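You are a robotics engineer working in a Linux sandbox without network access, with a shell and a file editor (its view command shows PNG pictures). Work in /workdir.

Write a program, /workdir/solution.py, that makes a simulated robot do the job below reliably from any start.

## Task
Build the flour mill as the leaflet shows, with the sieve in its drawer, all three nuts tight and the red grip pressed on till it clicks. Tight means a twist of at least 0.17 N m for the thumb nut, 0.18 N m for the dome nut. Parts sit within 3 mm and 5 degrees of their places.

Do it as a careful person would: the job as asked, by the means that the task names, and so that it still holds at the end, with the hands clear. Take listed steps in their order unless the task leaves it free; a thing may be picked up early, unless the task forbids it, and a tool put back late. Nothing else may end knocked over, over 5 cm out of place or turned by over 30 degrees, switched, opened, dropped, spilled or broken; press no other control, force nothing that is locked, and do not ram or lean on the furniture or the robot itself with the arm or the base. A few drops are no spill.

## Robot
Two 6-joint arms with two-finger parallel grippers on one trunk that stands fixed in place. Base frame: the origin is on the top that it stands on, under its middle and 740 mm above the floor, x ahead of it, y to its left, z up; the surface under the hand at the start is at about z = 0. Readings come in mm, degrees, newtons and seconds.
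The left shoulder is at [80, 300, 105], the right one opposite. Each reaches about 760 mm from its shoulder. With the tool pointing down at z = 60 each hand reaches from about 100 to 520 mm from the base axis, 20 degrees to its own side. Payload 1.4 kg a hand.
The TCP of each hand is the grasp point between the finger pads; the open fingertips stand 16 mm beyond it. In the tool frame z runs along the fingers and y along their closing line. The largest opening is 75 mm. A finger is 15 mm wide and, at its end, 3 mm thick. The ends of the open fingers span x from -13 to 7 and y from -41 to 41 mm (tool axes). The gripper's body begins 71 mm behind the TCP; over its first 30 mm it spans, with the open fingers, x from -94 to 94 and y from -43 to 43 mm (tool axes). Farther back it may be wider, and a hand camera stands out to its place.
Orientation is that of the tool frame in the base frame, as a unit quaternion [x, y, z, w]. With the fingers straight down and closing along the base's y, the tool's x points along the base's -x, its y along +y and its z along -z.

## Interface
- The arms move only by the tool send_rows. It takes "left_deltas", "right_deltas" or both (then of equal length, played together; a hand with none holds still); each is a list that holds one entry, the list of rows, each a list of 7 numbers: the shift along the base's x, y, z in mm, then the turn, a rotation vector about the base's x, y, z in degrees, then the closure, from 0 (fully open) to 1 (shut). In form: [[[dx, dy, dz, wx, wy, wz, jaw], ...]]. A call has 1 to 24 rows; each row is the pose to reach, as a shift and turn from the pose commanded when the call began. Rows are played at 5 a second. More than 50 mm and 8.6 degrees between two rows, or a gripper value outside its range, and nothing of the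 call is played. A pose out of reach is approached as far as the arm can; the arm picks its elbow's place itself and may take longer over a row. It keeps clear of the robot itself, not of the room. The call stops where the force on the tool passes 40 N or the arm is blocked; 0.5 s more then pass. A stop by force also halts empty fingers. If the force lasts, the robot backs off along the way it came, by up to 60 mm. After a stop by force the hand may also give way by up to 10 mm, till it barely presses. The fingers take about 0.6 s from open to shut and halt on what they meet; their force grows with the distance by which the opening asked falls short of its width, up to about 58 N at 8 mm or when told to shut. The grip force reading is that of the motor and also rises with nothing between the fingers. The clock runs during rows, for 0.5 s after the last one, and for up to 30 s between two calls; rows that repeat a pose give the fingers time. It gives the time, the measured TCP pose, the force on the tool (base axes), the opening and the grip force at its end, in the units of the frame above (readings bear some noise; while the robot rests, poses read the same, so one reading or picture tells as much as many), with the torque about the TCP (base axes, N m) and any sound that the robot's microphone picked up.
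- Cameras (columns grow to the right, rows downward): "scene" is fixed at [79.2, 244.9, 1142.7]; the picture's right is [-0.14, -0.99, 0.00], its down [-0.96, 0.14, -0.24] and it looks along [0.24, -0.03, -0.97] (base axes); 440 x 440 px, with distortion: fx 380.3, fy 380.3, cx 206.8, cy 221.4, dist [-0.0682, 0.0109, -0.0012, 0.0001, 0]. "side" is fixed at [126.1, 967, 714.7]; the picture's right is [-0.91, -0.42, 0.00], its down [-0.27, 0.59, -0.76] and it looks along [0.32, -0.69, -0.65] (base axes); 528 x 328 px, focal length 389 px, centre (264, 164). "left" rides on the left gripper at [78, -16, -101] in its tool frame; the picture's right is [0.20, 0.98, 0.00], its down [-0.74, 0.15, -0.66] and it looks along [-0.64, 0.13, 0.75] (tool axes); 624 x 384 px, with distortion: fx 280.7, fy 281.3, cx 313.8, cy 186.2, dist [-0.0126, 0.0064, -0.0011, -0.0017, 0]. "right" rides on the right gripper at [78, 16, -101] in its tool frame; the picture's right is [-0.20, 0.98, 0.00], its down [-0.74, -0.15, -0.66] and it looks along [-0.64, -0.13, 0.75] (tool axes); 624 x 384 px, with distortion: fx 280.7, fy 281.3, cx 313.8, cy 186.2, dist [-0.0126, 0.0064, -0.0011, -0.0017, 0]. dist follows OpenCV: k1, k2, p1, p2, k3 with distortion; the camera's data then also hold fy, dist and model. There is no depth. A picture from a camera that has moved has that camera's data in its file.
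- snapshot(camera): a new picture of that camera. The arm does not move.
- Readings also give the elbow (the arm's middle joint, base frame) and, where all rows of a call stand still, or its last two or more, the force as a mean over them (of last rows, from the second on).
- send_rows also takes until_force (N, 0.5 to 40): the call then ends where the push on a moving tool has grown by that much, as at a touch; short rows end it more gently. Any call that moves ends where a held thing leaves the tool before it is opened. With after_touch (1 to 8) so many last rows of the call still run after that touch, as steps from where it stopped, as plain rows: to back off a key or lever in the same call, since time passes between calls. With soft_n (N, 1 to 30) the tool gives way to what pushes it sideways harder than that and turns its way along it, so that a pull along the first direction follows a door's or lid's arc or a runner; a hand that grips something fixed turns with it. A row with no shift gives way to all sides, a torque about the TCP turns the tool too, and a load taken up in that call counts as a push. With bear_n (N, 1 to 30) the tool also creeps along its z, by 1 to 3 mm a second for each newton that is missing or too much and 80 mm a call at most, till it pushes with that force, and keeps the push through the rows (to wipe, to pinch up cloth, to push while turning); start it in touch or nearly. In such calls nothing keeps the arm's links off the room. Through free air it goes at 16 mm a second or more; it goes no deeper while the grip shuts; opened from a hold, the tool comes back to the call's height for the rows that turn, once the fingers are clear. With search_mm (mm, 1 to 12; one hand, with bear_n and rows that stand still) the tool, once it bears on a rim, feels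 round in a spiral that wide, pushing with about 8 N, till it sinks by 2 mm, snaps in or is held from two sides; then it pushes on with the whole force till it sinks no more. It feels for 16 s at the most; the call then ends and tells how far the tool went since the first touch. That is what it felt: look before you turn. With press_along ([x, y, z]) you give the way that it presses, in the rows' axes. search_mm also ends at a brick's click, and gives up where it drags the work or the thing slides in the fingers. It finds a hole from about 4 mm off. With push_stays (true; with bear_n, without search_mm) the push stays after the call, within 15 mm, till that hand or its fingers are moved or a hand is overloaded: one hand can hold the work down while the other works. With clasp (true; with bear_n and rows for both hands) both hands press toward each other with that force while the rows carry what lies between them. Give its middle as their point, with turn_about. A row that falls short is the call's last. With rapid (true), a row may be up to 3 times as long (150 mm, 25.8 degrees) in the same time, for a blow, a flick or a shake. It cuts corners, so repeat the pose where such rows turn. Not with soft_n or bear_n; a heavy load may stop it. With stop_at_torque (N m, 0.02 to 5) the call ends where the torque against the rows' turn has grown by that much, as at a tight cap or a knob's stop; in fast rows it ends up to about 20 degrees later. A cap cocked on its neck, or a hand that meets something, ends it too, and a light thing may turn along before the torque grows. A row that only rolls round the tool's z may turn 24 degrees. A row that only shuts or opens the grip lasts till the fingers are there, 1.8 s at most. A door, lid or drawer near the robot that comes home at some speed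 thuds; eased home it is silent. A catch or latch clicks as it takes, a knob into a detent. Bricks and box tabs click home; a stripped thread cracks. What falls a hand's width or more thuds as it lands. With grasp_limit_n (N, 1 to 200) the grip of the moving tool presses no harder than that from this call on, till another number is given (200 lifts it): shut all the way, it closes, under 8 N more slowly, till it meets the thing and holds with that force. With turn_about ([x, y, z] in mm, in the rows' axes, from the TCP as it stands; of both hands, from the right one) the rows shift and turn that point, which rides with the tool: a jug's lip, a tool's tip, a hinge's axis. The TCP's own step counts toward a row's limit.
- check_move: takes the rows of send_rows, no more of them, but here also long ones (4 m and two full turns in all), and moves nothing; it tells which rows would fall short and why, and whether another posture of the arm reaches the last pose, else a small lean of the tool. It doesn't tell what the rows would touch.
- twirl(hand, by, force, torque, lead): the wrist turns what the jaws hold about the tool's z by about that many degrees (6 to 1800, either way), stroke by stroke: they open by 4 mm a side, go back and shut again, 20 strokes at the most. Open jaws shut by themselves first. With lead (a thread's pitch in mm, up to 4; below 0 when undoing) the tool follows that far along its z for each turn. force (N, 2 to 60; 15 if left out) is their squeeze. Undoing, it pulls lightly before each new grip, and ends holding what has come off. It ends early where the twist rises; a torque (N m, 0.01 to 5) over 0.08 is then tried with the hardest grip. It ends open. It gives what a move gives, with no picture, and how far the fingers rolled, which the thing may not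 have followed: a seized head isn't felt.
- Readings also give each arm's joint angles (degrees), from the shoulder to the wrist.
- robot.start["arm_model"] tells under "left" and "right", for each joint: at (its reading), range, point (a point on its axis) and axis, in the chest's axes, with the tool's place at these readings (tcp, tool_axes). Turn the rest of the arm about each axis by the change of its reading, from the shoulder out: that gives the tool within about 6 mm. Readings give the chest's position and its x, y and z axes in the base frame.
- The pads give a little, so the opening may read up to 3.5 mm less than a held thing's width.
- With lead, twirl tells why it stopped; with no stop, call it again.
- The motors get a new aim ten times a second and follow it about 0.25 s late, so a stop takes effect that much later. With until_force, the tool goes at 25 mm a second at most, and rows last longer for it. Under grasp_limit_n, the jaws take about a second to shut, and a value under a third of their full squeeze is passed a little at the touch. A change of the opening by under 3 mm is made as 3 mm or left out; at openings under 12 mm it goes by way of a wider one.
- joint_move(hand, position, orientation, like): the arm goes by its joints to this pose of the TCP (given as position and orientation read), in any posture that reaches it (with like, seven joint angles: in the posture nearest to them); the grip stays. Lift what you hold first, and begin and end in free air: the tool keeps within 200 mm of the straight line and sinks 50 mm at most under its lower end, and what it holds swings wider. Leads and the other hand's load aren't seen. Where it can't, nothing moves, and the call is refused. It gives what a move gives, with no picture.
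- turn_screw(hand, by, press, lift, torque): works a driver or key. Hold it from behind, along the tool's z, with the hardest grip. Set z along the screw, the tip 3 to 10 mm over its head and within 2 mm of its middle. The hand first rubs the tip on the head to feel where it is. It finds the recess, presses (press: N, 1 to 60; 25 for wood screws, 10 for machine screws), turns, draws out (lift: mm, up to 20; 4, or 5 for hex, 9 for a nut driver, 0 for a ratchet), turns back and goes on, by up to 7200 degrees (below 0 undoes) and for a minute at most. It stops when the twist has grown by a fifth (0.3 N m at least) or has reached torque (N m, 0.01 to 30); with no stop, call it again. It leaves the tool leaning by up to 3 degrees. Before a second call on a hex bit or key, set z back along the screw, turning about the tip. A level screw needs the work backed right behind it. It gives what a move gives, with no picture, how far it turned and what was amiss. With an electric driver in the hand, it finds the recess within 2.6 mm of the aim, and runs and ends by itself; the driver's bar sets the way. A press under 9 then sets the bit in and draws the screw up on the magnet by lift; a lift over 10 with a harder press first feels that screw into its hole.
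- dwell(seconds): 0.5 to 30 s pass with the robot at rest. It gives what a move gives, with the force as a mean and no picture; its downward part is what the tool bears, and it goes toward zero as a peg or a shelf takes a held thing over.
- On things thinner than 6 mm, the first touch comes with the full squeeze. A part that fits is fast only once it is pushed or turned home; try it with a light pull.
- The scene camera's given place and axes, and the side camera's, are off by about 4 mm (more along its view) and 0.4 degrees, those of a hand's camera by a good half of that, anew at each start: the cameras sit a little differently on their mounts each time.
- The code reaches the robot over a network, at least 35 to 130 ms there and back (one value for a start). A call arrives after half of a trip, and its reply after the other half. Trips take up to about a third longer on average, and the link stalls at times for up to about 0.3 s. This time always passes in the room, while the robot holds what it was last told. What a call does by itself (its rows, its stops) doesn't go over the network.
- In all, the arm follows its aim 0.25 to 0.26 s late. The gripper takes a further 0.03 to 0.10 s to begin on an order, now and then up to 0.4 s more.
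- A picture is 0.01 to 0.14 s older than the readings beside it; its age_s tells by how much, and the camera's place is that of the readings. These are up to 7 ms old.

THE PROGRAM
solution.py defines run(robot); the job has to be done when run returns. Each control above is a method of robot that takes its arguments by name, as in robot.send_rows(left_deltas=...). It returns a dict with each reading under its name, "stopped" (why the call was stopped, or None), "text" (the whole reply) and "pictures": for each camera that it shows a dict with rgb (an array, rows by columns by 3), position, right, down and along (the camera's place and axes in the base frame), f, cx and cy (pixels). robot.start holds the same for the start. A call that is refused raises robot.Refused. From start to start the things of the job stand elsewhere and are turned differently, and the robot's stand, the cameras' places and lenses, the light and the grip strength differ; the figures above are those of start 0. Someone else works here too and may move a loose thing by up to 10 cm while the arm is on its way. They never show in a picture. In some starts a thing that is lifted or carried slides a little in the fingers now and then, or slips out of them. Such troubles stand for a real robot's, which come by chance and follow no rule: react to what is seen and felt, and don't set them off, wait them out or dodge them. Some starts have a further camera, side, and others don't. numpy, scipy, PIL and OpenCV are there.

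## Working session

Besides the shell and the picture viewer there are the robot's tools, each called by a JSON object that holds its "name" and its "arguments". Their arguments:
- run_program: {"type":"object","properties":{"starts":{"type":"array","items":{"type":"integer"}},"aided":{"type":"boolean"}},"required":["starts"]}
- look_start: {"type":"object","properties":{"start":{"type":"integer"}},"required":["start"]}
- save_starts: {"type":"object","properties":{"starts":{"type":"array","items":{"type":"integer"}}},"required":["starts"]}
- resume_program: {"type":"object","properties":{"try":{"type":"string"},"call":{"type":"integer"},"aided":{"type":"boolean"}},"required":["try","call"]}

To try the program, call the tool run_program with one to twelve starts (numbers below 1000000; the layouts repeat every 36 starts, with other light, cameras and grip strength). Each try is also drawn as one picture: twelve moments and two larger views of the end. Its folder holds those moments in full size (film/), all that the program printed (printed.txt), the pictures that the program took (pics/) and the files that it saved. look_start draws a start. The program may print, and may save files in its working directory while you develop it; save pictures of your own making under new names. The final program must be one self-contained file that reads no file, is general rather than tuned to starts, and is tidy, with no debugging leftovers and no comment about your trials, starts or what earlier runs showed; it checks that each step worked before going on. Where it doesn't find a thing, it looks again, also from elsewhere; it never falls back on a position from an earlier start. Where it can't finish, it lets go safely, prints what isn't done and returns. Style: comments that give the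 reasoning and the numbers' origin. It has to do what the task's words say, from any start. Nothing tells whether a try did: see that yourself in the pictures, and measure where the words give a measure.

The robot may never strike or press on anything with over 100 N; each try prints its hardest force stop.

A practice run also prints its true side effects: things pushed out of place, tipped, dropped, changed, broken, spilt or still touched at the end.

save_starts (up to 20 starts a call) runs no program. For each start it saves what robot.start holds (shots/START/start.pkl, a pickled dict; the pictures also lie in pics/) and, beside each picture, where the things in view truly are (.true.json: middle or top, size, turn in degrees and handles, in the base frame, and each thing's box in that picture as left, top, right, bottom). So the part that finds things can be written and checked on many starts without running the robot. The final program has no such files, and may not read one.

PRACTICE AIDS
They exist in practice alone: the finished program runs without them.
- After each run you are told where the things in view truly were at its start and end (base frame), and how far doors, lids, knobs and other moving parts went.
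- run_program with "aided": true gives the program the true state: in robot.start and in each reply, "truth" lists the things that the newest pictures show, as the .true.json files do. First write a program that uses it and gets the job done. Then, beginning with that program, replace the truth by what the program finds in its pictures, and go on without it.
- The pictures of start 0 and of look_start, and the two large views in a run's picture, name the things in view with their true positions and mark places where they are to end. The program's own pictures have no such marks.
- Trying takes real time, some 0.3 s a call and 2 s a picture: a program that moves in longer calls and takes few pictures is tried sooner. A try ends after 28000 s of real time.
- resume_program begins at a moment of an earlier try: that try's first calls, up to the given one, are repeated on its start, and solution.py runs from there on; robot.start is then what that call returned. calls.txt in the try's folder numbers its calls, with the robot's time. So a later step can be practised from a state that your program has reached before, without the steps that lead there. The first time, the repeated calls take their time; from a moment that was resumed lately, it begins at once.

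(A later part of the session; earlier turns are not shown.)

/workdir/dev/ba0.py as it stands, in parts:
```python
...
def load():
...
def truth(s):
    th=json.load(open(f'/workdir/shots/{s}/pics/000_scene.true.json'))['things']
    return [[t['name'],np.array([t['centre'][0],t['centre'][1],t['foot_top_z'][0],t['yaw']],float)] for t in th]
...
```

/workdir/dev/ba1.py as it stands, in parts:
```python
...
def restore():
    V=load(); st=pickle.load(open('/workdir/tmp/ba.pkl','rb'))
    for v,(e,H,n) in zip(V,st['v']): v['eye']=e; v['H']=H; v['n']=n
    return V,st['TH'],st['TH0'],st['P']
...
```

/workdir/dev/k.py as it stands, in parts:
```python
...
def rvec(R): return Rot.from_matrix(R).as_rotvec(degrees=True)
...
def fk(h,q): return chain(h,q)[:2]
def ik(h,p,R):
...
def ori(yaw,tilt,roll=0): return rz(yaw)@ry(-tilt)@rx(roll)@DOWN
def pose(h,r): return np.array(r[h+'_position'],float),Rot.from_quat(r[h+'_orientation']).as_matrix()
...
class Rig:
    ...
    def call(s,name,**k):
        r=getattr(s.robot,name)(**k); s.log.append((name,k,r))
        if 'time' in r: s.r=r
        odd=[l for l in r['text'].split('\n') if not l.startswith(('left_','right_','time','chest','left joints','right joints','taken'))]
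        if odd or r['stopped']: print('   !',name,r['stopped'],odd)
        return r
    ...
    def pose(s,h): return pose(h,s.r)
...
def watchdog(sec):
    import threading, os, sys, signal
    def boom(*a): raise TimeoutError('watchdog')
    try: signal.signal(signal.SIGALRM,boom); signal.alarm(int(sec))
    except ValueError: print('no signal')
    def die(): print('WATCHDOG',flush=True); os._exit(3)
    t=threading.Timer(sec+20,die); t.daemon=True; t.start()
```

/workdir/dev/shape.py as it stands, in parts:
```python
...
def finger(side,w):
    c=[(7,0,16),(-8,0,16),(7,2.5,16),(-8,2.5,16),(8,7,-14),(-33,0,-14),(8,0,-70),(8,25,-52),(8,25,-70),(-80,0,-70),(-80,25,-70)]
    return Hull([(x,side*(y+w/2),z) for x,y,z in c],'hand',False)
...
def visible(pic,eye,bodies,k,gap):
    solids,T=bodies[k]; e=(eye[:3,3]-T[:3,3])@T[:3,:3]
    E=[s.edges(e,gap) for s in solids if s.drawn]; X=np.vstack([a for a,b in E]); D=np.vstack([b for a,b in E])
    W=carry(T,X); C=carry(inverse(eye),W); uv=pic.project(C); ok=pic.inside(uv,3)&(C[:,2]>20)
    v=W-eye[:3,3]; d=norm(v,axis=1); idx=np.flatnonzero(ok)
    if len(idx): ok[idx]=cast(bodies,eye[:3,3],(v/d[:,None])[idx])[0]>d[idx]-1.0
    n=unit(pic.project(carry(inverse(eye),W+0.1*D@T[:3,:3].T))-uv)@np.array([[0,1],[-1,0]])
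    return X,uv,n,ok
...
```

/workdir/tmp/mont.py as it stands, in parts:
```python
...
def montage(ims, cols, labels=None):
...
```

{"name": "run_program", "arguments": {"starts": [9,3], "aided": true}}

```text
start 9: the program ran to its end; ended at 94 s after 89 calls; force stops 0; side effects: none; picture: runs/008_start9/film.png
truly, at the start (base frame, mm): mill case middle [416.0, 40.0, 85.0], turned -101.0 degrees; flour drawer middle [197.0, 226.0, 24.0], turned 175.0 degrees; flour sieve middle [342.0, 238.0, 10.0], turned -28.0 degrees; mill shaft middle [473.0, -106.0, 72.0], turned -86.0 degrees; grinding cone middle [207.0, 77.0, 13.0], turned 136.0 degrees; grinding ring middle [314.0, -223.0, 14.0], turned -106.0 degrees; mill hopper middle [493.0, -241.0, 23.0], turned -1.0 degrees; pillar middle [361.0, -114.0, 41.0], turned -86.0 degrees; pillar middle [417.0, -110.0, 41.0], turned -86.0 degrees; bridge bar middle [415.0, 353.0, 5.0], turned -180.0 degrees; bearing bush middle [275.0, -75.0, 9.0], turned 1.0 degrees; copper spacer middle [252.0, 18.0, 5.0], turned 162.0 degrees; crank middle [567.0, 356.0, 12.0], turned 178.0 degrees; thumb nut middle [231.0, -156.0, 6.0], turned -3.0 degrees; thumb nut middle [274.0, -310.0, 6.0], turned -167.0 degrees; dome nut middle [207.0, -59.0, 12.0], turned 10.0 degrees
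truly, at the end (base frame, mm): mill case middle [416.0, 40.0, 85.0], turned -101.0 degrees; flour drawer middle [197.0, 226.0, 24.0], turned 175.0 degrees; flour sieve middle [342.0, 238.0, 10.0], turned -28.0 degrees; mill shaft middle [473.0, -106.0, 72.0], turned -86.0 degrees; grinding cone middle [207.0, 77.0, 13.0], turned 136.0 degrees; grinding ring middle [314.0, -223.0, 14.0], turned -106.0 degrees; mill hopper middle [493.0, -241.0, 23.0], turned -1.0 degrees; pillar middle [361.0, -114.0, 41.0], turned -86.0 degrees; pillar middle [417.0, -110.0, 41.0], turned -86.0 degrees; bridge bar middle [415.0, 353.0, 5.0], turned -180.0 degrees; bearing bush middle [275.0, -75.0, 9.0], turned 1.0 degrees; copper spacer middle [252.0, 18.0, 5.0], turned 162.0 degrees; crank middle [567.0, 356.0, 12.0], turned 178.0 degrees; thumb nut middle [231.0, -156.0, 6.0], turned -3.0 degrees; thumb nut middle [274.0, -310.0, 6.0], turned -167.0 degrees; dome nut middle [207.0, -59.0, 12.0], turned 10.0 degrees
[-0.12  0.43  0.08  0.27 -0.04 -0.13]

start 3: the program ran to its end; ended at 93 s after 89 calls; force stops 0; side effects: none; picture: runs/008_start3/film.png
truly, at the start (base frame, mm): mill case middle [390.0, 73.0, 85.0], turned -93.0 degrees; flour drawer middle [217.0, 225.0, 24.0], turned 98.0 degrees; flour sieve middle [416.0, 240.0, 10.0], turned 166.0 degrees; mill shaft middle [447.0, -56.0, 72.0], turned -92.0 degrees; grinding cone middle [451.0, -261.0, 13.0], turned 145.0 degrees; grinding ring middle [246.0, -44.0, 14.0], turned -176.0 degrees; mill hopper middle [462.0, -148.0, 23.0], turned -92.0 degrees; pillar middle [335.0, -52.0, 41.0], turned -92.0 degrees; pillar middle [391.0, -54.0, 41.0], turned -92.0 degrees; bridge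 bar middle [349.0, 363.0, 5.0], turned 155.0 degrees; bearing bush middle [147.0, 38.0, 9.0], turned 139.0 degrees; copper spacer middle [368.0, -171.0, 5.0], turned 21.0 degrees; crank middle [598.0, 385.0, 12.0], turned -180.0 degrees; thumb nut middle [309.0, -139.0, 6.0], turned -102.0 degrees; thumb nut middle [497.0, 65.0, 6.0], turned -1.0 degrees; dome nut middle [230.0, 48.0, 12.0], turned 121.0 degrees
truly, at the end (base frame, mm): mill case middle [390.0, 73.0, 85.0], turned -93.0 degrees; flour drawer middle [217.0, 225.0, 24.0], turned 98.0 degrees; flour sieve middle [416.0, 240.0, 10.0], turned 166.0 degrees; mill shaft middle [447.0, -56.0, 72.0], turned -92.0 degrees; grinding cone middle [451.0, -261.0, 13.0], turned 145.0 degrees; grinding ring middle [246.0, -44.0, 14.0], turned -176.0 degrees; mill hopper middle [462.0, -148.0, 23.0], turned -92.0 degrees; pillar middle [335.0, -52.0, 41.0], turned -92.0 degrees; pillar middle [391.0, -54.0, 41.0], turned -92.0 degrees; bridge bar middle [349.0, 363.0, 5.0], turned 155.0 degrees; bearing bush middle [147.0, 38.0, 9.0], turned 139.0 degrees; copper spacer middle [368.0, -171.0, 5.0], turned 21.0 degrees; crank middle [598.0, 385.0, 12.0], turned -180.0 degrees; thumb nut middle [309.0, -139.0, 6.0], turned -102.0 degrees; thumb nut middle [497.0, 65.0, 6.0], turned -1.0 degrees; dome nut middle [230.0, 48.0, 12.0], turned 121.0 degrees
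[ 0.08  0.23 -0.22  0.27 -0.14 -0.13]
```

```bash
cd /workdir; export PYTHONPATH=$PYTHONPATH:/workdir/tmp:/workdir/dev:/workdir/src OMP_NUM_THREADS=1; python - <<'E'
import pickle,numpy as np
from k import *
for s in (9,3):
    rec=pickle.load(open(f'runs/008_start{s}/rec.pkl','rb')); q1=rec[3][0]
    for i,(c,q,f,t,tm,(p,R)) in enumerate(rec):
        if s==9 and (i<30 or i>50) or i>67: print(i,round(c[0]-q1[0],2),q-q1,p-fk('left',c)[0],f)
E
```

```text
0 11.33 [11.48  9.03 -1.12  7.37 -0.94 -1.23] [-1.4  0.7 -1.3] [0.7, 0.5, -1.3]
1 0.0 [-0.12  0.43  0.08  0.27 -0.04 -0.13] [-0.6 -0.6 -3.5] [0.4, 0.3, -0.6]
2 0.0 [-0.12  0.43  0.08  0.27 -0.04 -0.13] [-0.6 -0.6 -3.5] [0.8, 0.2, -0.1]
3 0.0 [-0.12  0.43  0.08  0.27 -0.04 -0.13] [-0.6 -0.6 -3.5] [0.7, 0.3, 1.2]
4 0.15 [-0.02  0.33  0.48 -0.23  0.06 -0.03] [ 0.53 -1.55 -2.4 ] [1.1, 0.1, 1.8]
5 0.3 [-0.12  0.23  0.58 -0.13  0.06  0.07] [ 0.48 -3.39 -0.91] [5.2, 0.1, 2.7]
6 0.45 [0.18 0.33 0.58 0.07 0.46 0.37] [ 0.75 -2.03  0.27] [-0.1, -0.7, 0.5]
7 0.6 [ 0.28  0.33  1.18 -0.03  0.66  0.37] [ 0.03 -1.88 -0.66] [0.3, -0.3, -0.6]
8 0.75 [0.58 0.43 1.18 0.17 0.66 0.47] [ 0.13 -0.82  0.4 ] [-4.2, -0.3, -3.3]
9 0.9 [0.78 0.63 1.28 0.57 0.86 0.77] [-0.16 -0.56  0.25] [-3.6, -0.4, -4.3]
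10 1.05 [0.88 0.63 1.28 0.57 0.96 0.77] [ 0.17 -1.1   1.49] [3.8, -0.1, 2.9]
11 1.2 [1.08 1.03 1.38 1.07 1.16 0.97] [-0.49 -0.34  0.51] [3.2, -1.6, 1.9]
12 1.05 [0.98 0.93 1.38 1.07 1.16 0.97] [-1.23  0.2  -1.51] [2.0, -1.2, 1.5]
13 0.9 [0.98 1.03 0.78 1.17 0.96 0.97] [-0.46  0.44 -0.15] [-0.3, 0.5, -1.6]
14 0.75 [0.78 0.93 0.78 1.07 1.06 0.77] [-0.97  0.98 -1.8 ] [-0.5, 0.9, 0.4]
15 0.6 [0.68 0.63 0.88 0.77 0.76 0.67] [-0.97  1.12 -1.76] [0.5, -0.1, -0.1]
16 0.45 [0.68 0.33 0.88 0.37 0.56 0.57] [-0.55  1.57 -1.53] [-0.3, 0.2, -1.0]
17 0.3 [0.28 0.33 0.58 0.37 0.56 0.47] [-0.62  0.81 -1.91] [-4.6, 0.6, -4.1]
18 0.15 [0.48 0.23 0.28 0.27 0.16 0.07] [-0.37  2.25 -1.7 ] [2.4, -0.2, 2.0]
19 0.0 [ 0.28 -0.07  0.18 -0.13 -0.04 -0.13] [-0.2  1.6 -0.9] [1.7, -0.3, 1.2]
20 -0.15 [ 0.08 -0.17  0.18 -0.13 -0.24 -0.13] [-0.72  1.75 -1.61] [2.0, -0.7, 0.9]
21 -0.3 [-0.12 -0.57  0.08 -0.33 -0.34 -0.33] [-1.22  1.49 -0.34] [-4.7, 1.0, -5.4]
22 -0.45 [-0.32 -0.67  0.08 -0.43 -0.24 -0.33] [-1.6   2.04 -1.97] [0.2, 0.4, -0.1]
23 -0.6 [-0.32 -0.67 -0.32 -0.53 -0.44 -0.83] [-0.57  2.08 -1.12] [2.9, 0.1, 2.6]
24 -0.75 [-0.52 -0.67 -0.82 -0.53 -0.84 -0.73] [-0.32  1.43 -0.37] [-1.0, 0.2, -1.6]
25 -0.9 [-0.82 -0.67 -1.02 -0.53 -0.74 -0.83] [-0.76  0.77 -1.24] [-0.5, 1.0, -1.7]
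26 -1.05 [-0.92 -1.17 -0.62 -1.13 -1.04 -1.03] [-0.68  1.12 -1.11] [1.5, 0.0, 1.2]
27 -1.2 [-1.22 -1.17 -0.82 -1.23 -1.14 -1.23] [-0.98  0.36 -2.2 ] [-2.0, 0.6, -3.3]
28 -1.05 [-0.92 -1.27 -0.82 -1.13 -1.24 -1.33] [-0.48  0.42 -0.31] [0.5, -0.4, 0.4]
29 -0.9 [-0.92 -1.17 -0.82 -1.13 -1.14 -1.03] [-0.16 -0.73  1.36] [1.0, 0.5, 0.6]
51 0.0 [-0.02 -0.07  0.58 -0.23  0.16  0.07] [-0.5  0.8 -2. ] [-1.4, 0.9, -2.8]
52 0.5 [ 0.38  0.03  0.98 -0.03  0.26  0.17] [-0.69 -1.38  0.8 ] [2.9, -1.4, 1.9]
53 1.0 [0.68 0.63 1.18 0.77 0.86 0.87] [-0.51 -2.16  1.78] [-1.7, -1.2, -0.3]
54 1.5 [1.18 0.93 2.08 1.17 1.56 1.47] [-1.56 -1.72  0.43] [-2.9, -1.3, -1.0]
55 2.0 [1.88 1.63 2.18 1.67 1.76 1.97] [-0.14 -1.46  1.35] [0.7, -1.3, 0.8]
56 1.5 [1.48 1.53 1.98 1.47 1.66 1.47] [-1.26  0.48 -2.87] [-3.6, 2.2, -4.7]
57 1.0 [1.18 1.03 1.38 0.87 1.26 1.07] [-0.11  1.94 -1.62] [3.6, -1.9, 2.8]
58 0.5 [0.58 0.73 0.98 0.57 0.86 0.87] [-0.89  1.52 -3.7 ] [-2.7, 0.4, -3.9]
59 0.0 [-0.12 -0.07  0.28  0.07  0.26  0.17] [-1.2  0.1 -1. ] [3.8, -0.4, 4.2]
60 -0.5 [-0.32 -0.67  0.08 -0.33 -0.34 -0.33] [-2.43  1.99 -3.02] [-1.8, -0.3, -2.0]
61 -1.0 [-0.72 -1.17 -0.42 -0.93 -0.74 -0.93] [-1.67  2.67 -2.85] [-0.2, -0.1, -1.7]
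62 -1.5 [-1.22 -1.27 -1.42 -1.13 -1.44 -1.43] [-0.54  2.25 -2.  ] [-1.8, 2.1, -3.2]
63 -2.0 [-1.82 -1.77 -1.72 -1.63 -1.94 -1.93] [-0.91  2.21 -3.26] [0.7, -0.5, 0.4]
64 -1.5 [-1.62 -1.77 -0.92 -1.83 -1.54 -1.63] [-1.04 -0.75 -0.8 ] [-2.8, 0.2, -3.7]
65 -1.0 [-1.02 -1.47 -0.82 -1.23 -1.24 -1.33] [-0.67 -0.33  1.75] [-1.6, 0.7, -2.8]
66 -0.5 [-0.72 -1.27 -0.12 -0.83 -0.64 -0.93] [-1.73 -1.31  2.48] [0.9, -0.3, 1.3]
67 0.0 [-0.12 -0.47  0.28 -0.03 -0.34 -0.33] [-1.5 -0.8  1. ] [-2.2, -0.3, -2.1]
68 6.0 [5.98 5.53 6.08 5.67 5.66 5.77] [ 0.3  -0.92  1.83] [-2.0, -0.2, -1.4]
69 0.0 [ 0.48 -0.27  0.98 -0.23  0.06  0.17] [-1.8  3.5 -3.7] [-1.7, 0.2, -2.6]
70 0.0 [ 0.48 -0.37  1.08 -0.23  0.16  0.17] [-1.7  3.6 -3.7] [-0.2, -0.1, -0.2]
71 -6.0 [-5.72 -6.77 -4.52 -6.23 -6.04 -5.83] [-2.95  2.62 -4.11] [-2.3, 1.7, -3.2]
72 0.0 [ 0.28 -0.57  0.48 -0.53 -0.34 -0.73] [0.  1.5 1.3] [-1.8, 0.3, -1.4]
73 0.0 [ 0.28 -0.57  0.48 -0.53 -0.34 -0.63] [0.  1.4 1.1] [-0.2, -0.2, 0.2]
74 6.0 [6.18 5.23 6.58 5.27 5.66 5.37] [0.2  0.28 1.13] [0.2, -1.4, 1.1]
75 0.0 [ 0.38  0.43 -0.12  0.17  0.06 -0.13] [ 0.7  2.1 -2.1] [3.5, -1.4, 2.8]
76 0.0 [ 0.28  0.43 -0.12  0.17  0.06 -0.03] [ 0.8  1.8 -2.3] [0.4, -0.2, -0.7]
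77 -6.0 [-5.52 -6.17 -5.52 -5.73 -6.14 -5.83] [-0.75  3.12 -2.81] [0.8, -0.6, 1.9]
78 0.0 [ 0.08 -0.27 -0.42  0.07 -0.14 -0.43] [ 0.2 -0.   3.7] [-2.9, -0.9, -1.6]
79 0.0 [-0.02 -0.27 -0.42  0.07 -0.14 -0.43] [ 0.1 -0.1  3.7] [0.9, -0.2, 1.4]
80 6.0 [5.38 5.43 6.08 5.77 5.86 6.17] [-0.   -3.92  2.73] [1.9, -0.4, 1.1]
81 0.0 [ 0.18 -0.07  0.18  0.27  0.26  0.17] [-1.2  1.7 -0.9] [-0.1, 0.1, -1.3]
82 0.0 [ 0.08 -0.07  0.18  0.17  0.26  0.17] [-1.2  1.6 -0.9] [0.5, 0.0, 0.4]
83 -6.0 [-5.72 -5.27 -6.52 -5.53 -5.74 -5.93] [ 2.05  1.82 -2.31] [-0.8, 1.3, -1.5]
84 0.0 [-0.22  0.03 -0.42  0.07 -0.04 -0.13] [ 0.6 -1.6  2.1] [4.8, -0.6, 2.9]
85 0.0 [-0.12  0.03 -0.42  0.07 -0.04 -0.13] [ 0.8 -0.8  1.8] [1.3, 0.2, -0.2]
86 0.0 [ 0.08 -0.07  0.28 -0.23 -0.04 -0.33] [ 0.1  0.5 -1.3] [-1.1, 0.7, -0.1]
87 0.0 [ 0.08 -0.07  0.48 -0.33  0.06 -0.23] [ 0.1  0.9 -1.7] [0.6, 0.6, 0.0]
68 6.0 [5.68 5.73 5.58 5.87 5.66 5.97] [ 1.3  -2.82  3.03] [2.1, -0.4, 0.6]
69 0.0 [ 0.18  0.33 -0.22  0.67  0.36  0.27] [-0.5  2.1 -1.2] [0.2, -1.3, -0.1]
70 0.0 [-0.02  0.33 -0.22  0.67  0.26  0.07] [-1.   0.9 -1.3] [-1.0, -0.1, 0.0]
71 -6.0 [-6.22 -5.27 -6.22 -5.63 -5.44 -5.73] [ 1.55 -0.28 -3.61] [0.3, 0.2, -0.8]
72 0.0 [-0.22  0.03 -0.52 -0.23 -0.34 -0.23] [ 1.9 -2.8  2.5] [3.7, -0.4, 3.9]
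73 0.0 [-0.32  0.13 -0.22 -0.13 -0.04 -0.23] [ 0.8 -2.3  1.1] [3.0, -1.6, 3.0]
74 6.0 [5.48 6.03 5.58 5.87 6.06 6.17] [ 2.1  -3.22  1.83] [2.8, -1.0, 2.5]
75 0.0 [ 0.28  0.23  0.48 -0.13  0.06  0.07] [-0.2  1.9 -4.1] [0.0, 0.6, -1.1]
76 0.0 [ 0.28  0.23  0.48 -0.13  0.06  0.17] [-0.2  2.1 -4.2] [-0.6, -0.1, -0.4]
77 -6.0 [-5.92 -5.77 -5.62 -5.93 -5.44 -5.63] [ 0.75  1.32 -4.21] [-3.8, 1.0, -4.1]
78 0.0 [-0.02 -0.17 -0.12 -0.13 -0.24 -0.23] [ 0.2 -0.9  2. ] [-2.8, 0.3, -2.1]
79 0.0 [-0.02 -0.17 -0.12 -0.13 -0.34 -0.23] [ 0.2 -1.2  2. ] [-0.5, 0.2, 0.5]
80 6.0 [5.68 5.83 5.78 5.77 5.66 5.57] [ 1.1  -2.42  1.83] [3.6, -0.2, 1.6]
81 0.0 [0.08 0.43 0.28 0.07 0.16 0.37] [ 0.1  0.3 -3.9] [0.5, -1.5, 1.2]
82 0.0 [-0.12  0.43  0.28  0.07  0.26  0.37] [-0.1 -0.4 -3.9] [0.3, -0.4, -0.2]
83 -6.0 [-5.92 -5.47 -6.22 -5.43 -5.84 -5.63] [ 0.85  0.82 -3.41] [2.4, -0.7, 1.3]
84 0.0 [-0.12 -0.27 -0.02 -0.13 -0.24  0.07] [-0.2 -1.3  2.1] [1.9, 0.3, 1.4]
85 0.0 [-0.12 -0.27 -0.02 -0.13 -0.24  0.07] [-0.1 -1.3  2. ] [-0.3, -0.4, 0.0]
86 0.0 [-0.12  0.03  0.08  0.07  0.16  0.07] [-0.6 -0.4 -0.7] [-1.0, 0.3, -1.2]
87 0.0 [ 0.08  0.03 -0.02  0.17 -0.04 -0.13] [-0.3  0.4 -0.2] [-0.2, 0.3, 0.1]
```

```bash
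cd /workdir; cat > solution.py <<'E'
import sys; sys.path.insert(0,'/workdir/dev')
from k import *
def run(robot):
    watchdog(500)
    g=Rig(robot); h='left'
    C=list(g.pose(h)); rec=[]
    def sendp(P,tag='',**k):
        rows=[[*(p-C[0]),*rvec(R@C[1].T),0] for p,R in P]
        r=g.call('send_rows',left_deltas=[rows],**k); C[:]=P[-1]
        rec.append((tag,P[-1],g.q(h),r['left_wrist_force'],r['left_ft_torque'],r['time'],g.pose(h)))
    def send(qs,**k): sendp([fk(h,q) for q in qs],**k)
    try:
        q0=ik(h,*C); q1=ik(h,np.array([400,230,220.]),ori(-10,30))
        qa=ik(h,C[0]+[0,0,60],ori(0,15))
        send([q0+(qa-q0)*k/6 for k in range(1,7)]); send([qa+(q1-qa)*k/8 for k in range(1,9)]); send([q1]); send([q1])
        def step(d,tag,n=1,hold=0,**k):
            sendp([(C[0]+np.array(d)*i/n,C[1]) for i in list(range(1,n+1))+[n]*hold],tag,**k)
        for i in range(6): step([0.01,0,0],'tiny')
        for i in range(6): step([0.1,0,0],'x.1')
        for i in range(8): step([0.5,0,0],'x.5')
        for i in range(8): step([-0.5,0,0],'x-.5h',hold=4)
        for i in range(8): step([0,0.5,0],'y.5')
        for i in range(8): step([0,-0.5,0],'y-.5n',n=4)
        for i in range(8): step([0,0,-1],'z-1')
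        for i in range(4): step([0,0,-4],'z-4 until',until_force=10)
        for i in range(4): step([0,0,6],'z+6',n=6)
        for i in range(4): step([0,0,-6],'z-6',n=6,hold=3)
        for i in range(6): step([0.5,0,0],'soft',soft_n=20)
        for i in range(4):
            step([2,0,0],'x2'); g.call('dwell',seconds=1); rec.append(('dwell',tuple(C),g.q(h),g.r['left_wrist_force'],0,g.r['time'],g.pose(h)))
    finally:
        pickle.dump(rec,open('rec.pkl','wb'))
E
```

```text
(no output)
```

{"name": "run_program", "arguments": {"starts": [9], "aided": true}}

```text
start 9: the program ran to its end; ended at 91 s after 82 calls; force stops 0; side effects: none; picture: runs/009_start9/film.png
truly, at the start (base frame, mm): mill case middle [416.0, 40.0, 85.0], turned -101.0 degrees; flour drawer middle [197.0, 226.0, 24.0], turned 175.0 degrees; flour sieve middle [342.0, 238.0, 10.0], turned -28.0 degrees; mill shaft middle [473.0, -106.0, 72.0], turned -86.0 degrees; grinding cone middle [207.0, 77.0, 13.0], turned 136.0 degrees; grinding ring middle [314.0, -223.0, 14.0], turned -106.0 degrees; mill hopper middle [493.0, -241.0, 23.0], turned -1.0 degrees; pillar middle [361.0, -114.0, 41.0], turned -86.0 degrees; pillar middle [417.0, -110.0, 41.0], turned -86.0 degrees; bridge bar middle [415.0, 353.0, 5.0], turned -180.0 degrees; bearing bush middle [275.0, -75.0, 9.0], turned 1.0 degrees; copper spacer middle [252.0, 18.0, 5.0], turned 162.0 degrees; crank middle [567.0, 356.0, 12.0], turned 178.0 degrees; thumb nut middle [231.0, -156.0, 6.0], turned -3.0 degrees; thumb nut middle [274.0, -310.0, 6.0], turned -167.0 degrees; dome nut middle [207.0, -59.0, 12.0], turned 10.0 degrees
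truly, at the end (base frame, mm): mill case middle [416.0, 40.0, 85.0], turned -101.0 degrees; flour drawer middle [197.0, 226.0, 24.0], turned 175.0 degrees; flour sieve middle [342.0, 238.0, 10.0], turned -28.0 degrees; mill shaft middle [473.0, -106.0, 72.0], turned -86.0 degrees; grinding cone middle [207.0, 77.0, 13.0], turned 136.0 degrees; grinding ring middle [314.0, -223.0, 14.0], turned -106.0 degrees; mill hopper middle [493.0, -241.0, 23.0], turned -1.0 degrees; pillar middle [361.0, -114.0, 41.0], turned -86.0 degrees; pillar middle [417.0, -110.0, 41.0], turned -86.0 degrees; bridge bar middle [415.0, 353.0, 5.0], turned -180.0 degrees; bearing bush middle [275.0, -75.0, 9.0], turned 1.0 degrees; copper spacer middle [252.0, 18.0, 5.0], turned 162.0 degrees; crank middle [567.0, 356.0, 12.0], turned 178.0 degrees; thumb nut middle [231.0, -156.0, 6.0], turned -3.0 degrees; thumb nut middle [274.0, -310.0, 6.0], turned -167.0 degrees; dome nut middle [207.0, -59.0, 12.0], turned 10.0 degrees
```

```bash
cd /workdir; export PYTHONPATH=$PYTHONPATH:/workdir/tmp:/workdir/dev:/workdir/src OMP_NUM_THREADS=1; python - <<'E'
import pickle,numpy as np
from k import *
rec=pickle.load(open(f'runs/009_start9/rec.pkl','rb')); p1,R1=rec[3][1]; q1=ik('left',p1,R1)
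for i,(tag,c,q,f,t,tm,(p,R)) in enumerate(rec):
    print(i,tag,tm,(c[0]-p1).round(1),(p-c[0]).round(1),(q-ik('left',*c)).round(1),f)
E
```

```text
0  1.8 [ -4.9  66.8 -49.9] [-1.4  0.7 -1.3] [ 0.1 -0.1  0.4 -0.  -0.1 -0.1] [0.7, 0.5, -1.3]
1  4.0 [0. 0. 0.] [ 0.  -0.5 -1.7] [-0.1  0.   0.3 -0.2 -0.  -0. ] [1.9, -0.1, 1.2]
2  4.8 [0. 0. 0.] [ 0.  -0.4 -1.8] [-0.   0.   0.3 -0.2 -0.  -0. ] [1.2, 0.1, 0.6]
3  5.6 [0. 0. 0.] [ 0.  -0.4 -1.8] [-0.1  0.   0.3 -0.2 -0.  -0. ] [1.1, 0.2, 1.9]
4 tiny 6.3 [0. 0. 0.] [-0.  -0.4 -1.8] [-0.1  0.   0.3 -0.2 -0.  -0. ] [0.7, -0.3, 1.2]
5 tiny 7.1 [0. 0. 0.] [-0.  -0.4 -1.8] [-0.1  0.   0.3 -0.2 -0.  -0. ] [0.7, 1.2, 0.8]
6 tiny 7.9 [0. 0. 0.] [-0.  -0.4 -1.8] [-0.1  0.   0.3 -0.2 -0.  -0. ] [0.8, -0.2, 1.3]
7 tiny 8.7 [0. 0. 0.] [-0.  -0.4 -1.8] [-0.1  0.   0.3 -0.2 -0.  -0. ] [1.6, -0.4, -0.2]
8 tiny 9.4 [0. 0. 0.] [-0.  -0.4 -1.9] [-0.1  0.   0.3 -0.2 -0.  -0. ] [0.9, 0.5, 0.6]
9 tiny 10.2 [0.1 0.  0. ] [-0.1 -0.4 -1.9] [-0.1  0.   0.3 -0.2 -0.  -0. ] [0.3, 0.5, 0.7]
10 x.1 11.0 [0.2 0.  0. ] [-0.3 -0.5 -1.8] [-0.1 -0.   0.3 -0.2 -0.  -0. ] [1.2, 0.4, 0.6]
11 x.1 11.8 [0.3 0.  0. ] [-0.4 -0.5 -1.8] [-0.1 -0.   0.3 -0.2 -0.  -0. ] [0.4, -0.3, 0.5]
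12 x.1 12.6 [0.4 0.  0. ] [-0.4 -0.1 -1.8] [-0.  -0.   0.4 -0.2 -0.  -0. ] [0.6, -0.7, -0.2]
13 x.1 13.3 [0.5 0.  0. ] [-0.5 -0.1 -1.8] [-0.  -0.1  0.4 -0.2 -0.  -0. ] [0.7, 0.2, -0.4]
14 x.1 14.1 [0.6 0.  0. ] [-0.6 -0.4 -1.8] [-0.1 -0.1  0.4 -0.2 -0.  -0. ] [-0.5, -0.5, -0.1]
15 x.1 14.9 [0.7 0.  0. ] [-0.7 -0.4 -1.7] [-0.1 -0.1  0.4 -0.2 -0.  -0. ] [-0.8, 0.7, -1.0]
16 x.5 15.7 [1.2 0.  0. ] [-0.8  0.1 -1. ] [-0.1 -0.2  0.4 -0.2 -0.   0. ] [-0.7, 0.6, -0.2]
17 x.5 16.5 [1.7 0.  0. ] [-1.3 -0.2 -1. ] [-0.1 -0.3  0.6 -0.2 -0.   0. ] [-0.8, 0.4, -0.5]
18 x.5 17.3 [2.2 0.  0. ] [-1.8 -0.2 -1. ] [-0.1 -0.4  0.7 -0.2  0.   0. ] [-1.0, 0.5, -0.3]
19 x.5 18.1 [2.7 0.  0. ] [-1.7 -0.4 -0.7] [-0.1 -0.4  0.6 -0.2  0.   0.1] [-0.4, -0.4, -1.6]
20 x.5 18.8 [3.2 0.  0. ] [-2.1 -0.4 -0.7] [-0.1 -0.5  0.7 -0.2  0.   0.1] [-0.7, 0.3, -0.8]
21 x.5 19.6 [3.7 0.  0. ] [-1.6  0.1  0.1] [-0.1 -0.6  0.6 -0.3  0.   0.1] [-2.1, -0.8, -1.2]
22 x.5 20.5 [4.2 0.  0. ] [-2.1  0.1  0.2] [-0.1 -0.7  0.7 -0.3  0.   0.1] [-0.9, -0.3, -0.4]
23 x.5 21.3 [4.7 0.  0. ] [-1.7 -0.3  0.3] [-0.1 -0.5  0.5 -0.3  0.1  0.1] [-1.7, 0.1, -0.1]
24 x-.5h 22.9 [4.2 0.  0. ] [-1.1 -0.6  0.3] [-0.2 -0.4  0.4 -0.3  0.   0.1] [-0.6, 0.3, 0.0]
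25 x-.5h 24.4 [3.7 0.  0. ] [-0.7 -0.9  0.2] [-0.2 -0.3  0.3 -0.3  0.   0.1] [-0.8, -0.5, -0.1]
26 x-.5h 26.0 [3.2 0.  0. ] [-0.3 -0.8  0.2] [-0.1 -0.1  0.2 -0.2  0.   0.1] [-0.6, 0.7, 0.0]
27 x-.5h 27.6 [2.7 0.  0. ] [-0.3 -0.7 -0.9] [-0.1 -0.   0.3 -0.2  0.   0.1] [0.8, -0.3, 1.1]
28 x-.5h 29.2 [2.2 0.  0. ] [ 0.1 -0.6 -0.8] [-0.1 -0.   0.3 -0.2  0.   0. ] [-0.2, 0.0, 0.1]
29 x-.5h 30.8 [1.7 0.  0. ] [ 0.6 -0.6 -0.8] [-0.1  0.1  0.2 -0.2 -0.   0. ] [0.6, -0.2, -0.6]
30 x-.5h 32.3 [1.2 0.  0. ] [-0.3 -0.7 -1.5] [-0.1 -0.1  0.4 -0.2 -0.   0. ] [1.2, 0.0, 2.1]
31 x-.5h 33.9 [0.7 0.  0. ] [ 0.1 -0.7 -1.5] [-0.  -0.   0.3 -0.2 -0.  -0. ] [1.7, 0.2, -0.2]
32 y.5 34.7 [0.7 0.5 0. ] [-0.1 -1.1 -1.1] [-0.1 -0.1  0.3 -0.2  0.   0.1] [1.3, -0.2, 0.0]
33 y.5 35.5 [0.7 1.  0. ] [ 0.2 -0.9 -1.1] [-0.1  0.   0.3 -0.2  0.1  0.2] [-1.4, 0.5, -1.9]
34 y.5 36.3 [0.7 1.5 0. ] [ 0.  -1.1 -0.6] [-0.2 -0.   0.3 -0.2  0.1  0.2] [1.2, -0.8, 0.6]
35 y.5 37.0 [0.7 2.  0. ] [ 0.  -1.2 -0.5] [-0.2 -0.   0.2 -0.2  0.2  0.2] [1.0, -0.2, 0.8]
36 y.5 37.8 [0.7 2.5 0. ] [ 0.  -1.7 -0.5] [-0.3  0.   0.2 -0.2  0.2  0.3] [1.7, -0.7, 0.8]
37 y.5 38.6 [0.7 3.  0. ] [ 0.1 -1.9 -0.5] [-0.4  0.   0.2 -0.2  0.3  0.4] [-0.2, -0.5, 1.0]
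38 y.5 39.4 [0.7 3.5 0. ] [ 0.1 -0.1 -0.6] [-0.1  0.   0.1 -0.1  0.3  0.2] [-0.1, 0.2, -0.3]
39 y.5 40.1 [0.7 4.  0. ] [ 0.1 -0.6 -0.6] [-0.2  0.1  0.  -0.1  0.3  0.2] [-0.2, 0.2, -0.2]
40 y-.5n 41.5 [0.7 3.5 0. ] [-1.   0.4 -1.3] [-0.1 -0.2  0.5 -0.1  0.3  0.2] [0.9, 0.2, 2.1]
41 y-.5n 42.9 [0.7 3.  0. ] [-1.   0.6 -1.3] [-0.1 -0.2  0.5 -0.1  0.3  0.1] [0.5, -0.8, -0.6]
42 y-.5n 44.3 [0.7 2.5 0. ] [-1.2  0.1 -1.8] [-0.1 -0.2  0.6 -0.2  0.2 -0. ] [0.4, 0.7, -0.2]
43 y-.5n 45.7 [0.7 2.  0. ] [-1.1  0.6 -1.7] [-0.  -0.2  0.6 -0.2  0.2 -0.1] [0.1, 0.3, -0.7]
44 y-.5n 47.0 [0.7 1.5 0. ] [-1.2  0.7 -1.4] [-0.  -0.2  0.6 -0.2  0.1 -0.1] [-0.3, -0.2, -0.4]
45 y-.5n 48.4 [0.7 1.  0. ] [-1.   0.9 -1.6] [ 0.1 -0.3  0.6 -0.2  0.1 -0.1] [0.0, 0.7, 0.0]
46 y-.5n 49.8 [0.7 0.5 0. ] [-1.2  0.2 -1.2] [-0.  -0.3  0.6 -0.2  0.  -0. ] [-0.8, 1.2, -1.3]
47 y-.5n 51.2 [0.7 0.  0. ] [-1.1  0.6 -1.1] [ 0.1 -0.3  0.5 -0.2 -0.  -0.1] [-1.7, 0.9, -0.9]
48 z-1 52.0 [ 0.7  0.  -1. ] [-1.1  0.5 -0.2] [ 0.1 -0.2  0.3  0.   0.1 -0.1] [-1.1, 1.0, -1.5]
49 z-1 52.8 [ 0.7  0.  -2. ] [-1.1 -0.  -0.7] [-0.  -0.2  0.3 -0.   0.1 -0.1] [1.6, 0.6, 2.2]
50 z-1 53.5 [ 0.7  0.  -3. ] [-1.2 -0.3 -1.2] [-0.1 -0.1  0.4 -0.   0.1 -0. ] [0.6, 0.0, 2.2]
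51 z-1 54.3 [ 0.7  0.  -4. ] [-1.4 -0.2 -1.1] [-0.  -0.1  0.3  0.  -0.  -0. ] [1.1, 0.2, 1.4]
52 z-1 55.1 [ 0.7  0.  -5. ] [-1.4 -0.1 -1.1] [-0.  -0.2  0.3  0.1  0.1 -0. ] [1.8, -0.1, 1.0]
53 z-1 55.9 [ 0.7  0.  -6. ] [-0.9 -0.1 -0.6] [-0.   0.   0.1  0.1  0.1 -0. ] [1.5, 0.3, 0.6]
54 z-1 56.7 [ 0.7  0.  -7. ] [-0.9 -0.  -1.5] [-0.  -0.   0.3  0.1  0.1 -0. ] [2.0, -0.9, 1.3]
55 z-1 57.4 [ 0.7  0.  -8. ] [-0.1 -0.1 -0.9] [-0.   0.1  0.1 -0.  -0.  -0. ] [1.2, 0.3, 0.9]
56 z-4 until 58.2 [  0.7   0.  -12. ] [-0.2 -0.4 -1.1] [-0.1  0.2  0.   0.1  0.1 -0. ] [1.8, 0.3, 2.1]
57 z-4 until 59.0 [  0.7   0.  -16. ] [-0.2 -0.2 -1.5] [-0.   0.1  0.2 -0.  -0.  -0. ] [0.8, -0.2, 0.2]
58 z-4 until 59.8 [  0.7   0.  -20. ] [-0.3 -0.6 -0.9] [-0.1  0.2 -0.   0.1  0.1 -0. ] [3.5, -0.4, 3.1]
59 z-4 until 60.6 [  0.7   0.  -24. ] [-0.9 -0.1 -0.4] [-0.  -0.   0.1  0.2 -0.  -0. ] [1.3, 0.4, 1.6]
60 z+6 62.4 [  0.7   0.  -18. ] [-0.7 -0.3  1.2] [-0.1 -0.3  0.2 -0.1  0.1 -0. ] [-1.0, 0.9, -1.1]
61 z+6 64.2 [  0.7   0.  -12. ] [-0.7  0.4 -0.6] [ 0.1 -0.5  0.7 -0.6  0.1 -0. ] [-1.5, 0.6, -0.7]
62 z+6 66.0 [ 0.7  0.  -6. ] [ 0.   0.3 -1. ] [ 0.1 -0.3  0.7 -0.6 -0.  -0. ] [-1.1, 0.2, -2.0]
63 z+6 67.8 [0.7 0.  0. ] [-1.1 -0.1 -0. ] [-0.  -0.5  0.6 -0.4  0.1 -0. ] [-1.6, 0.7, -2.3]
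64 z-6 70.1 [ 0.7  0.  -6. ] [-1.  -0.2  0.6] [-0.  -0.2  0.1  0.1  0.1 -0. ] [1.0, -0.3, 1.5]
65 z-6 72.5 [  0.7   0.  -12. ] [ 0.5 -0.4  0.3] [-0.   0.2 -0.4  0.2  0.1 -0. ] [1.5, 0.0, 0.9]
66 z-6 74.9 [  0.7   0.  -18. ] [-0.3 -0.8 -0.7] [-0.1  0.2 -0.1  0.3  0.1 -0. ] [-0.6, 1.3, -0.8]
67 z-6 77.3 [  0.7   0.  -24. ] [-0.1 -0.9 -0.7] [-0.1  0.2 -0.1  0.2  0.1  0.1] [1.0, -0.4, 1.0]
68 soft 78.1 [  1.2   0.  -24. ] [-0.6 -0.9 -0.7] [-0.2  0.1  0.   0.2  0.1  0.1] [1.4, 0.0, 1.2]
69 soft 78.9 [  1.7   0.  -24. ] [-1.1 -1.  -0.7] [-0.2 -0.   0.1  0.2  0.1  0.1] [-0.5, 0.7, 0.1]
70 soft 79.7 [  2.2   0.  -24. ] [-1.6 -1.  -0.7] [-0.2 -0.1  0.2  0.2  0.1  0.1] [0.3, -0.7, -0.3]
71 soft 80.4 [  2.7   0.  -24. ] [-2.  -0.8 -0.7] [-0.2 -0.2  0.3  0.2  0.1  0.2] [-0.9, 0.5, -0.6]
72 soft 81.2 [  3.2   0.  -24. ] [-2.5 -0.8 -0.7] [-0.2 -0.3  0.4  0.2  0.1  0.2] [-0.8, -0.3, -1.2]
73 soft 82.0 [  3.7   0.  -24. ] [-2.1 -0.5 -0.3] [-0.2 -0.3  0.3  0.2  0.1  0.2] [-1.4, 1.2, -0.5]
74 x2 82.8 [  5.7   0.  -24. ] [-2.7 -0.1 -0.5] [-0.1 -0.5  0.5  0.1  0.2  0.2] [-0.9, -0.4, -2.7]
75 dwell 84.3 [  5.7   0.  -24. ] [-2.6 -0.3 -0.6] [-0.1 -0.4  0.5  0.1  0.2  0.3] [-1.1, 0.2, -0.2]
76 x2 85.1 [  7.7   0.  -24. ] [-2.5 -1.9 -0.2] [-0.4 -0.4  0.5  0.   0.3  0.3] [-4.7, 1.1, -3.6]
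77 dwell 86.7 [  7.7   0.  -24. ] [-2.2 -0.8 -0. ] [-0.3 -0.4  0.4  0.   0.2  0.2] [-1.3, -0.1, -1.3]
78 x2 87.5 [  9.7   0.  -24. ] [-2.3 -1.2 -0.5] [-0.3 -0.3  0.5  0.   0.2  0.3] [-4.0, 0.6, -3.7]
79 dwell 89.1 [  9.7   0.  -24. ] [-2.4 -1.2 -0.4] [-0.3 -0.4  0.5  0.   0.2  0.3] [-1.3, 0.6, -1.2]
80 x2 89.8 [ 11.7   0.  -24. ] [-2.  -1.3  0.2] [-0.4 -0.4  0.3  0.   0.3  0.4] [-1.2, 0.6, -0.2]
81 dwell 91.4 [ 11.7   0.  -24. ] [-2.  -1.3  0.3] [-0.4 -0.4  0.3  0.   0.3  0.4] [-0.9, 0.3, -0.7]
```

```bash
cd /workdir; export PYTHONPATH=$PYTHONPATH:/workdir/tmp:/workdir/dev:/workdir/src OMP_NUM_THREADS=1; python - <<'E'
from ba1 import *
V,TH,TH0,P=restore()
ims=[cv2.resize(np.clip((v['pic'].rgb[::-1,::-1,::-1]/255.)**0.6*255,0,255).astype(np.uint8),None,fx=1.5,fy=1.5,interpolation=cv2.INTER_CUBIC) for v in V if v['tag']=='hand' or v['tag'] in('jaw0.66','jaw1') and v['h']=='left']
cv2.imwrite('tmp/a.png',montage(ims,2))
import json
for s in range(36):
    T=truth(s); c=[p for n,p in T if n=='mill case']
    print(s,c[0][[0,1,3]] if c else None,end='; ')
E
```

```text
0 [398. 226. -91.]; 1 [423.  29. -96.]; 2 [390.  35. -90.]; 3 [390.  73. -93.]; 4 [429. 138. -87.]; 5 [261. 333. 103.]; 6 [420.  32. -88.]; 7 [406.  38. -97.]; 8 [ 423.   41. -100.]; 9 [ 416.   40. -101.]; 10 [389. 328. -83.]; 11 [318. 160. -90.]; 12 [ 411.  136. -107.]; 13 [ 389.  351. -111.]; 14 [403.  31. -96.]; 15 [338.  54.  64.]; 16 [355. 382. -99.]; 17 [419. 346. -83.]; 18 [154. 128. 119.]; 19 [ 395.  153. -177.]; 20 [ 405.  347. -103.]; 21 [390.  25. -93.]; 22 [ 404.   65. -117.]; 23 [378.  32. -88.]; 24 [316.  58. -91.]; 25 [431.  51. -93.]; 26 [397. 329. -92.]; 27 [ 401.   47. -102.]; 28 [372.  26. -89.]; 29 [413.  59.  73.]; 30 [391.  66.   0.]; 31 [408. 274.  94.]; 32 [434. 469.   2.]; 33 [393.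  54.  98.]; 34 [415.  39.  76.]; 35 [346. 290. -94.]; 
```

View /workdir/tmp/a.png

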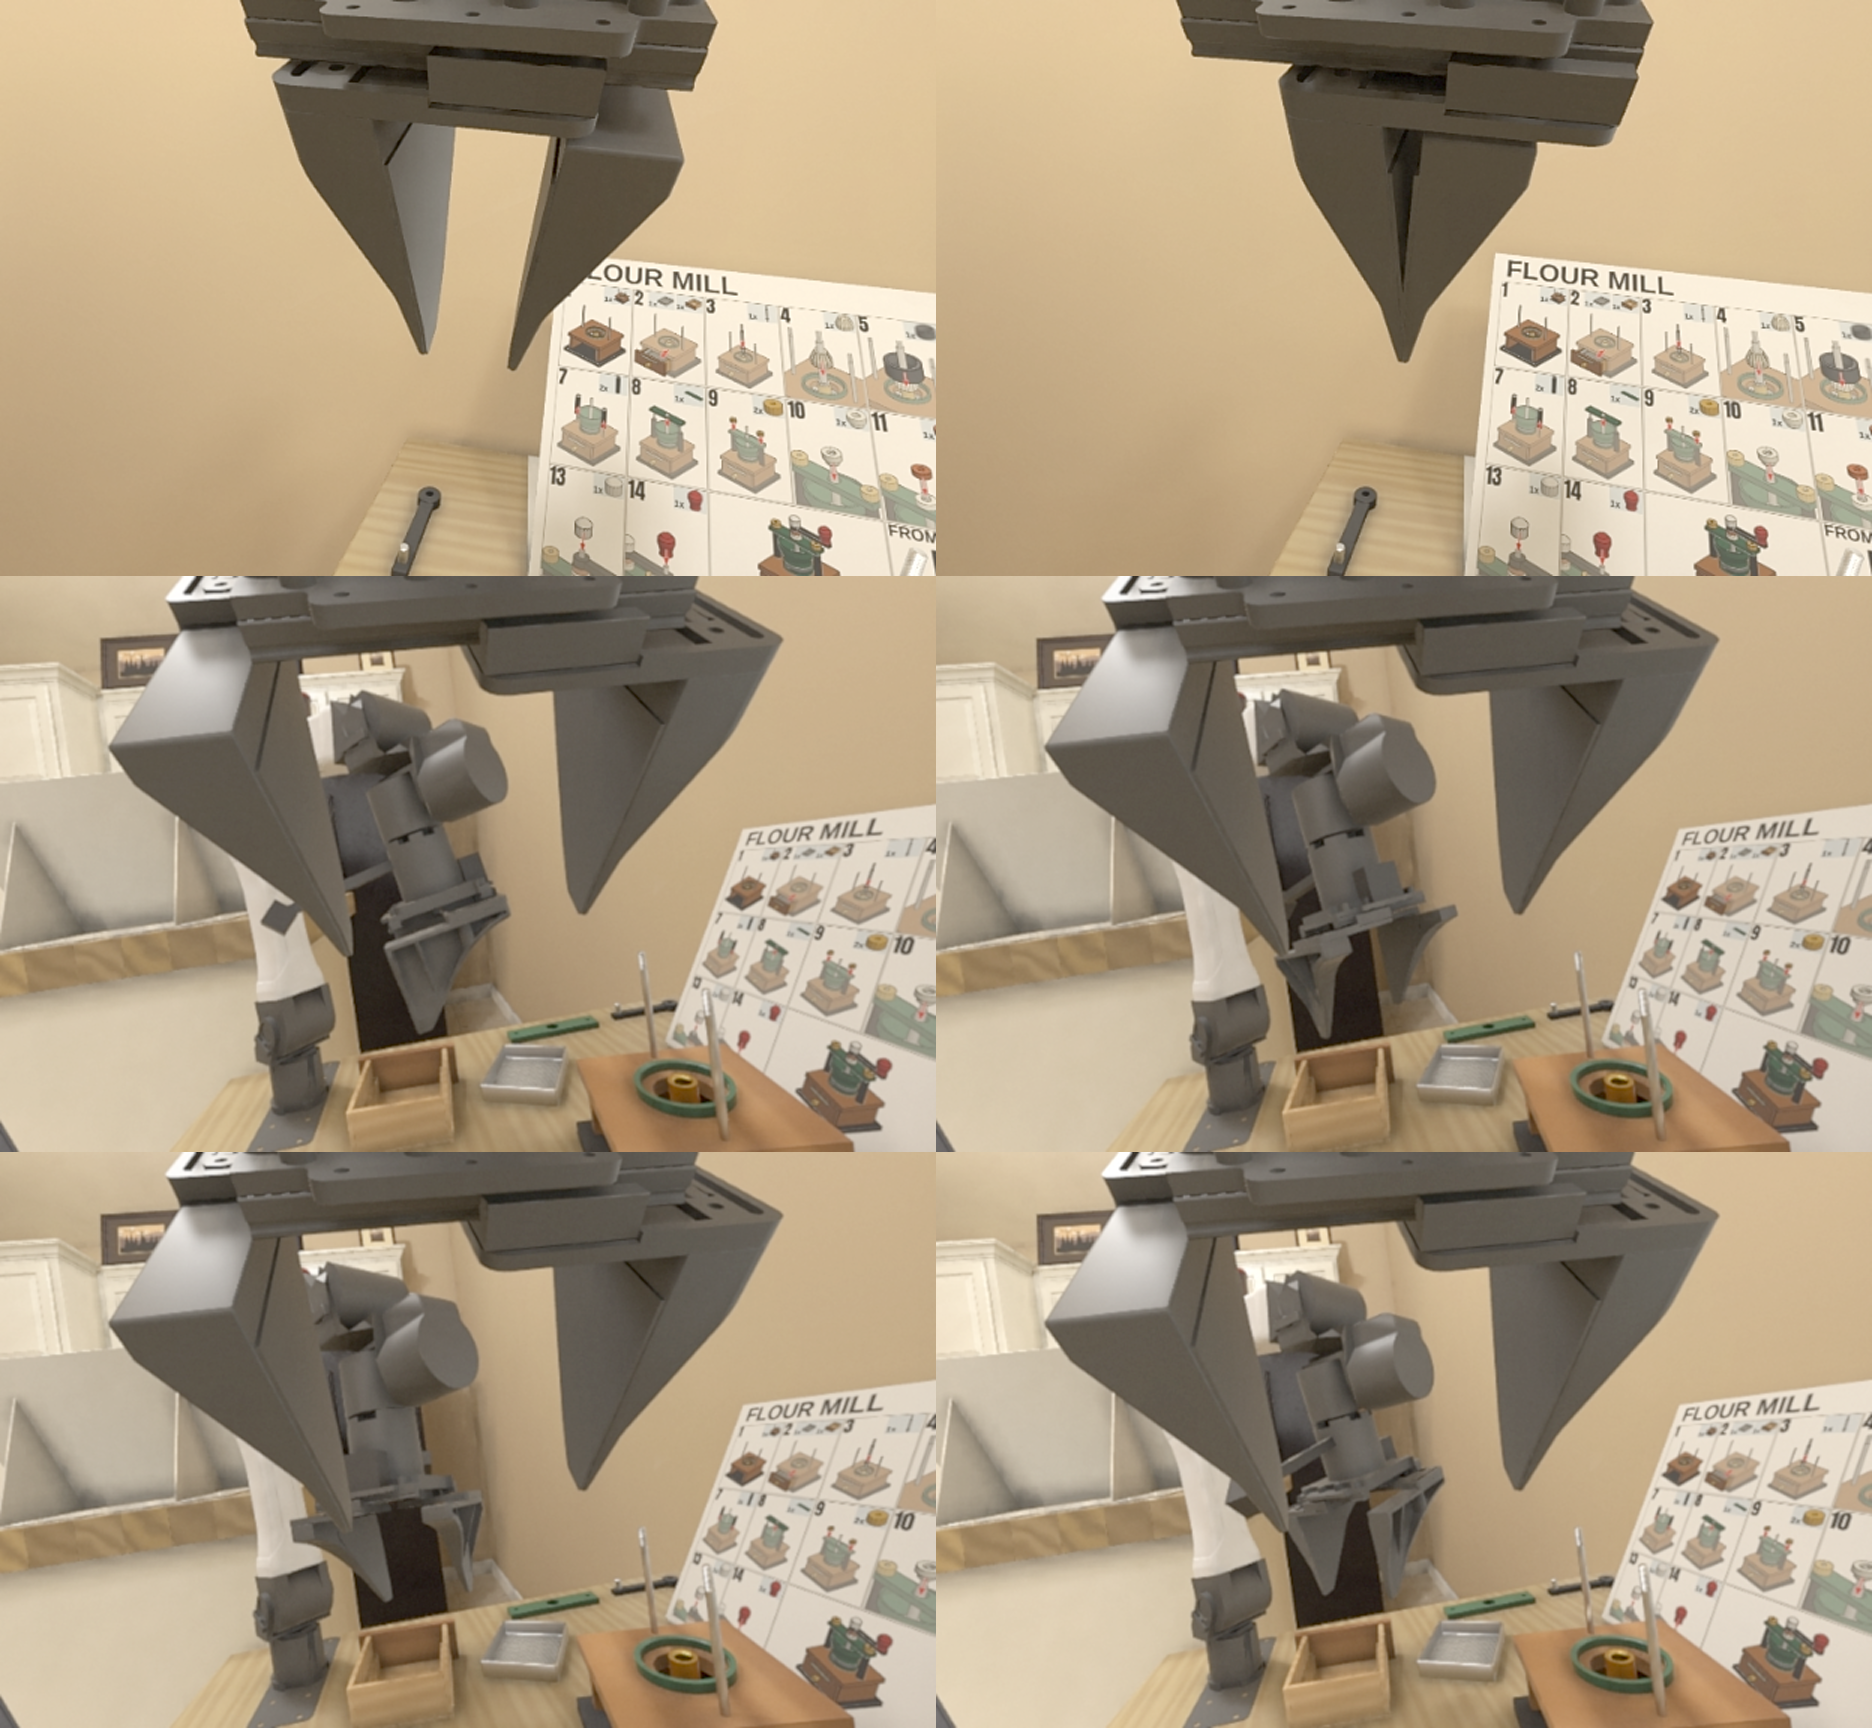

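```bash
cd /workdir; export PYTHONPATH=$PYTHONPATH:/workdir/tmp:/workdir/dev:/workdir/src OMP_NUM_THREADS=1; cat > dev/fing.py <<'E'
from ba1 import *
V,TH,TH0,P=restore()
ims=[]
for i in (60,62,64,66):
    v=V[i]; z=6
    im=cv2.resize(np.clip((v['pic'].rgb[:,:,::-1]/255.)**0.6*255,0,255).astype(np.uint8),None,fx=z,fy=z,interpolation=cv2.INTER_CUBIC)
    B=[([finger(1,v['w']),finger(-1,v['w'])],v['tool'])]
    for s in B[0][0]: s.drawn=True
    X,uv,n,ok=visible(v['pic'],v['pic'].eye,B,0,1.5)
    for u in uv[ok]: cv2.circle(im,tuple(np.round((u+.5)*z-.5).astype(int)),1,(255,255,0),-1)
    im=im[::-1,::-1]; ims.append(im[90*z:270*z,190*z:430*z].copy())
cv2.imwrite('/workdir/tmp/a.png',cv2.resize(montage(ims,2),None,fx=.65,fy=.65,interpolation=cv2.INTER_AREA))
E
python dev/fing.py
```

```text
(no output)
```

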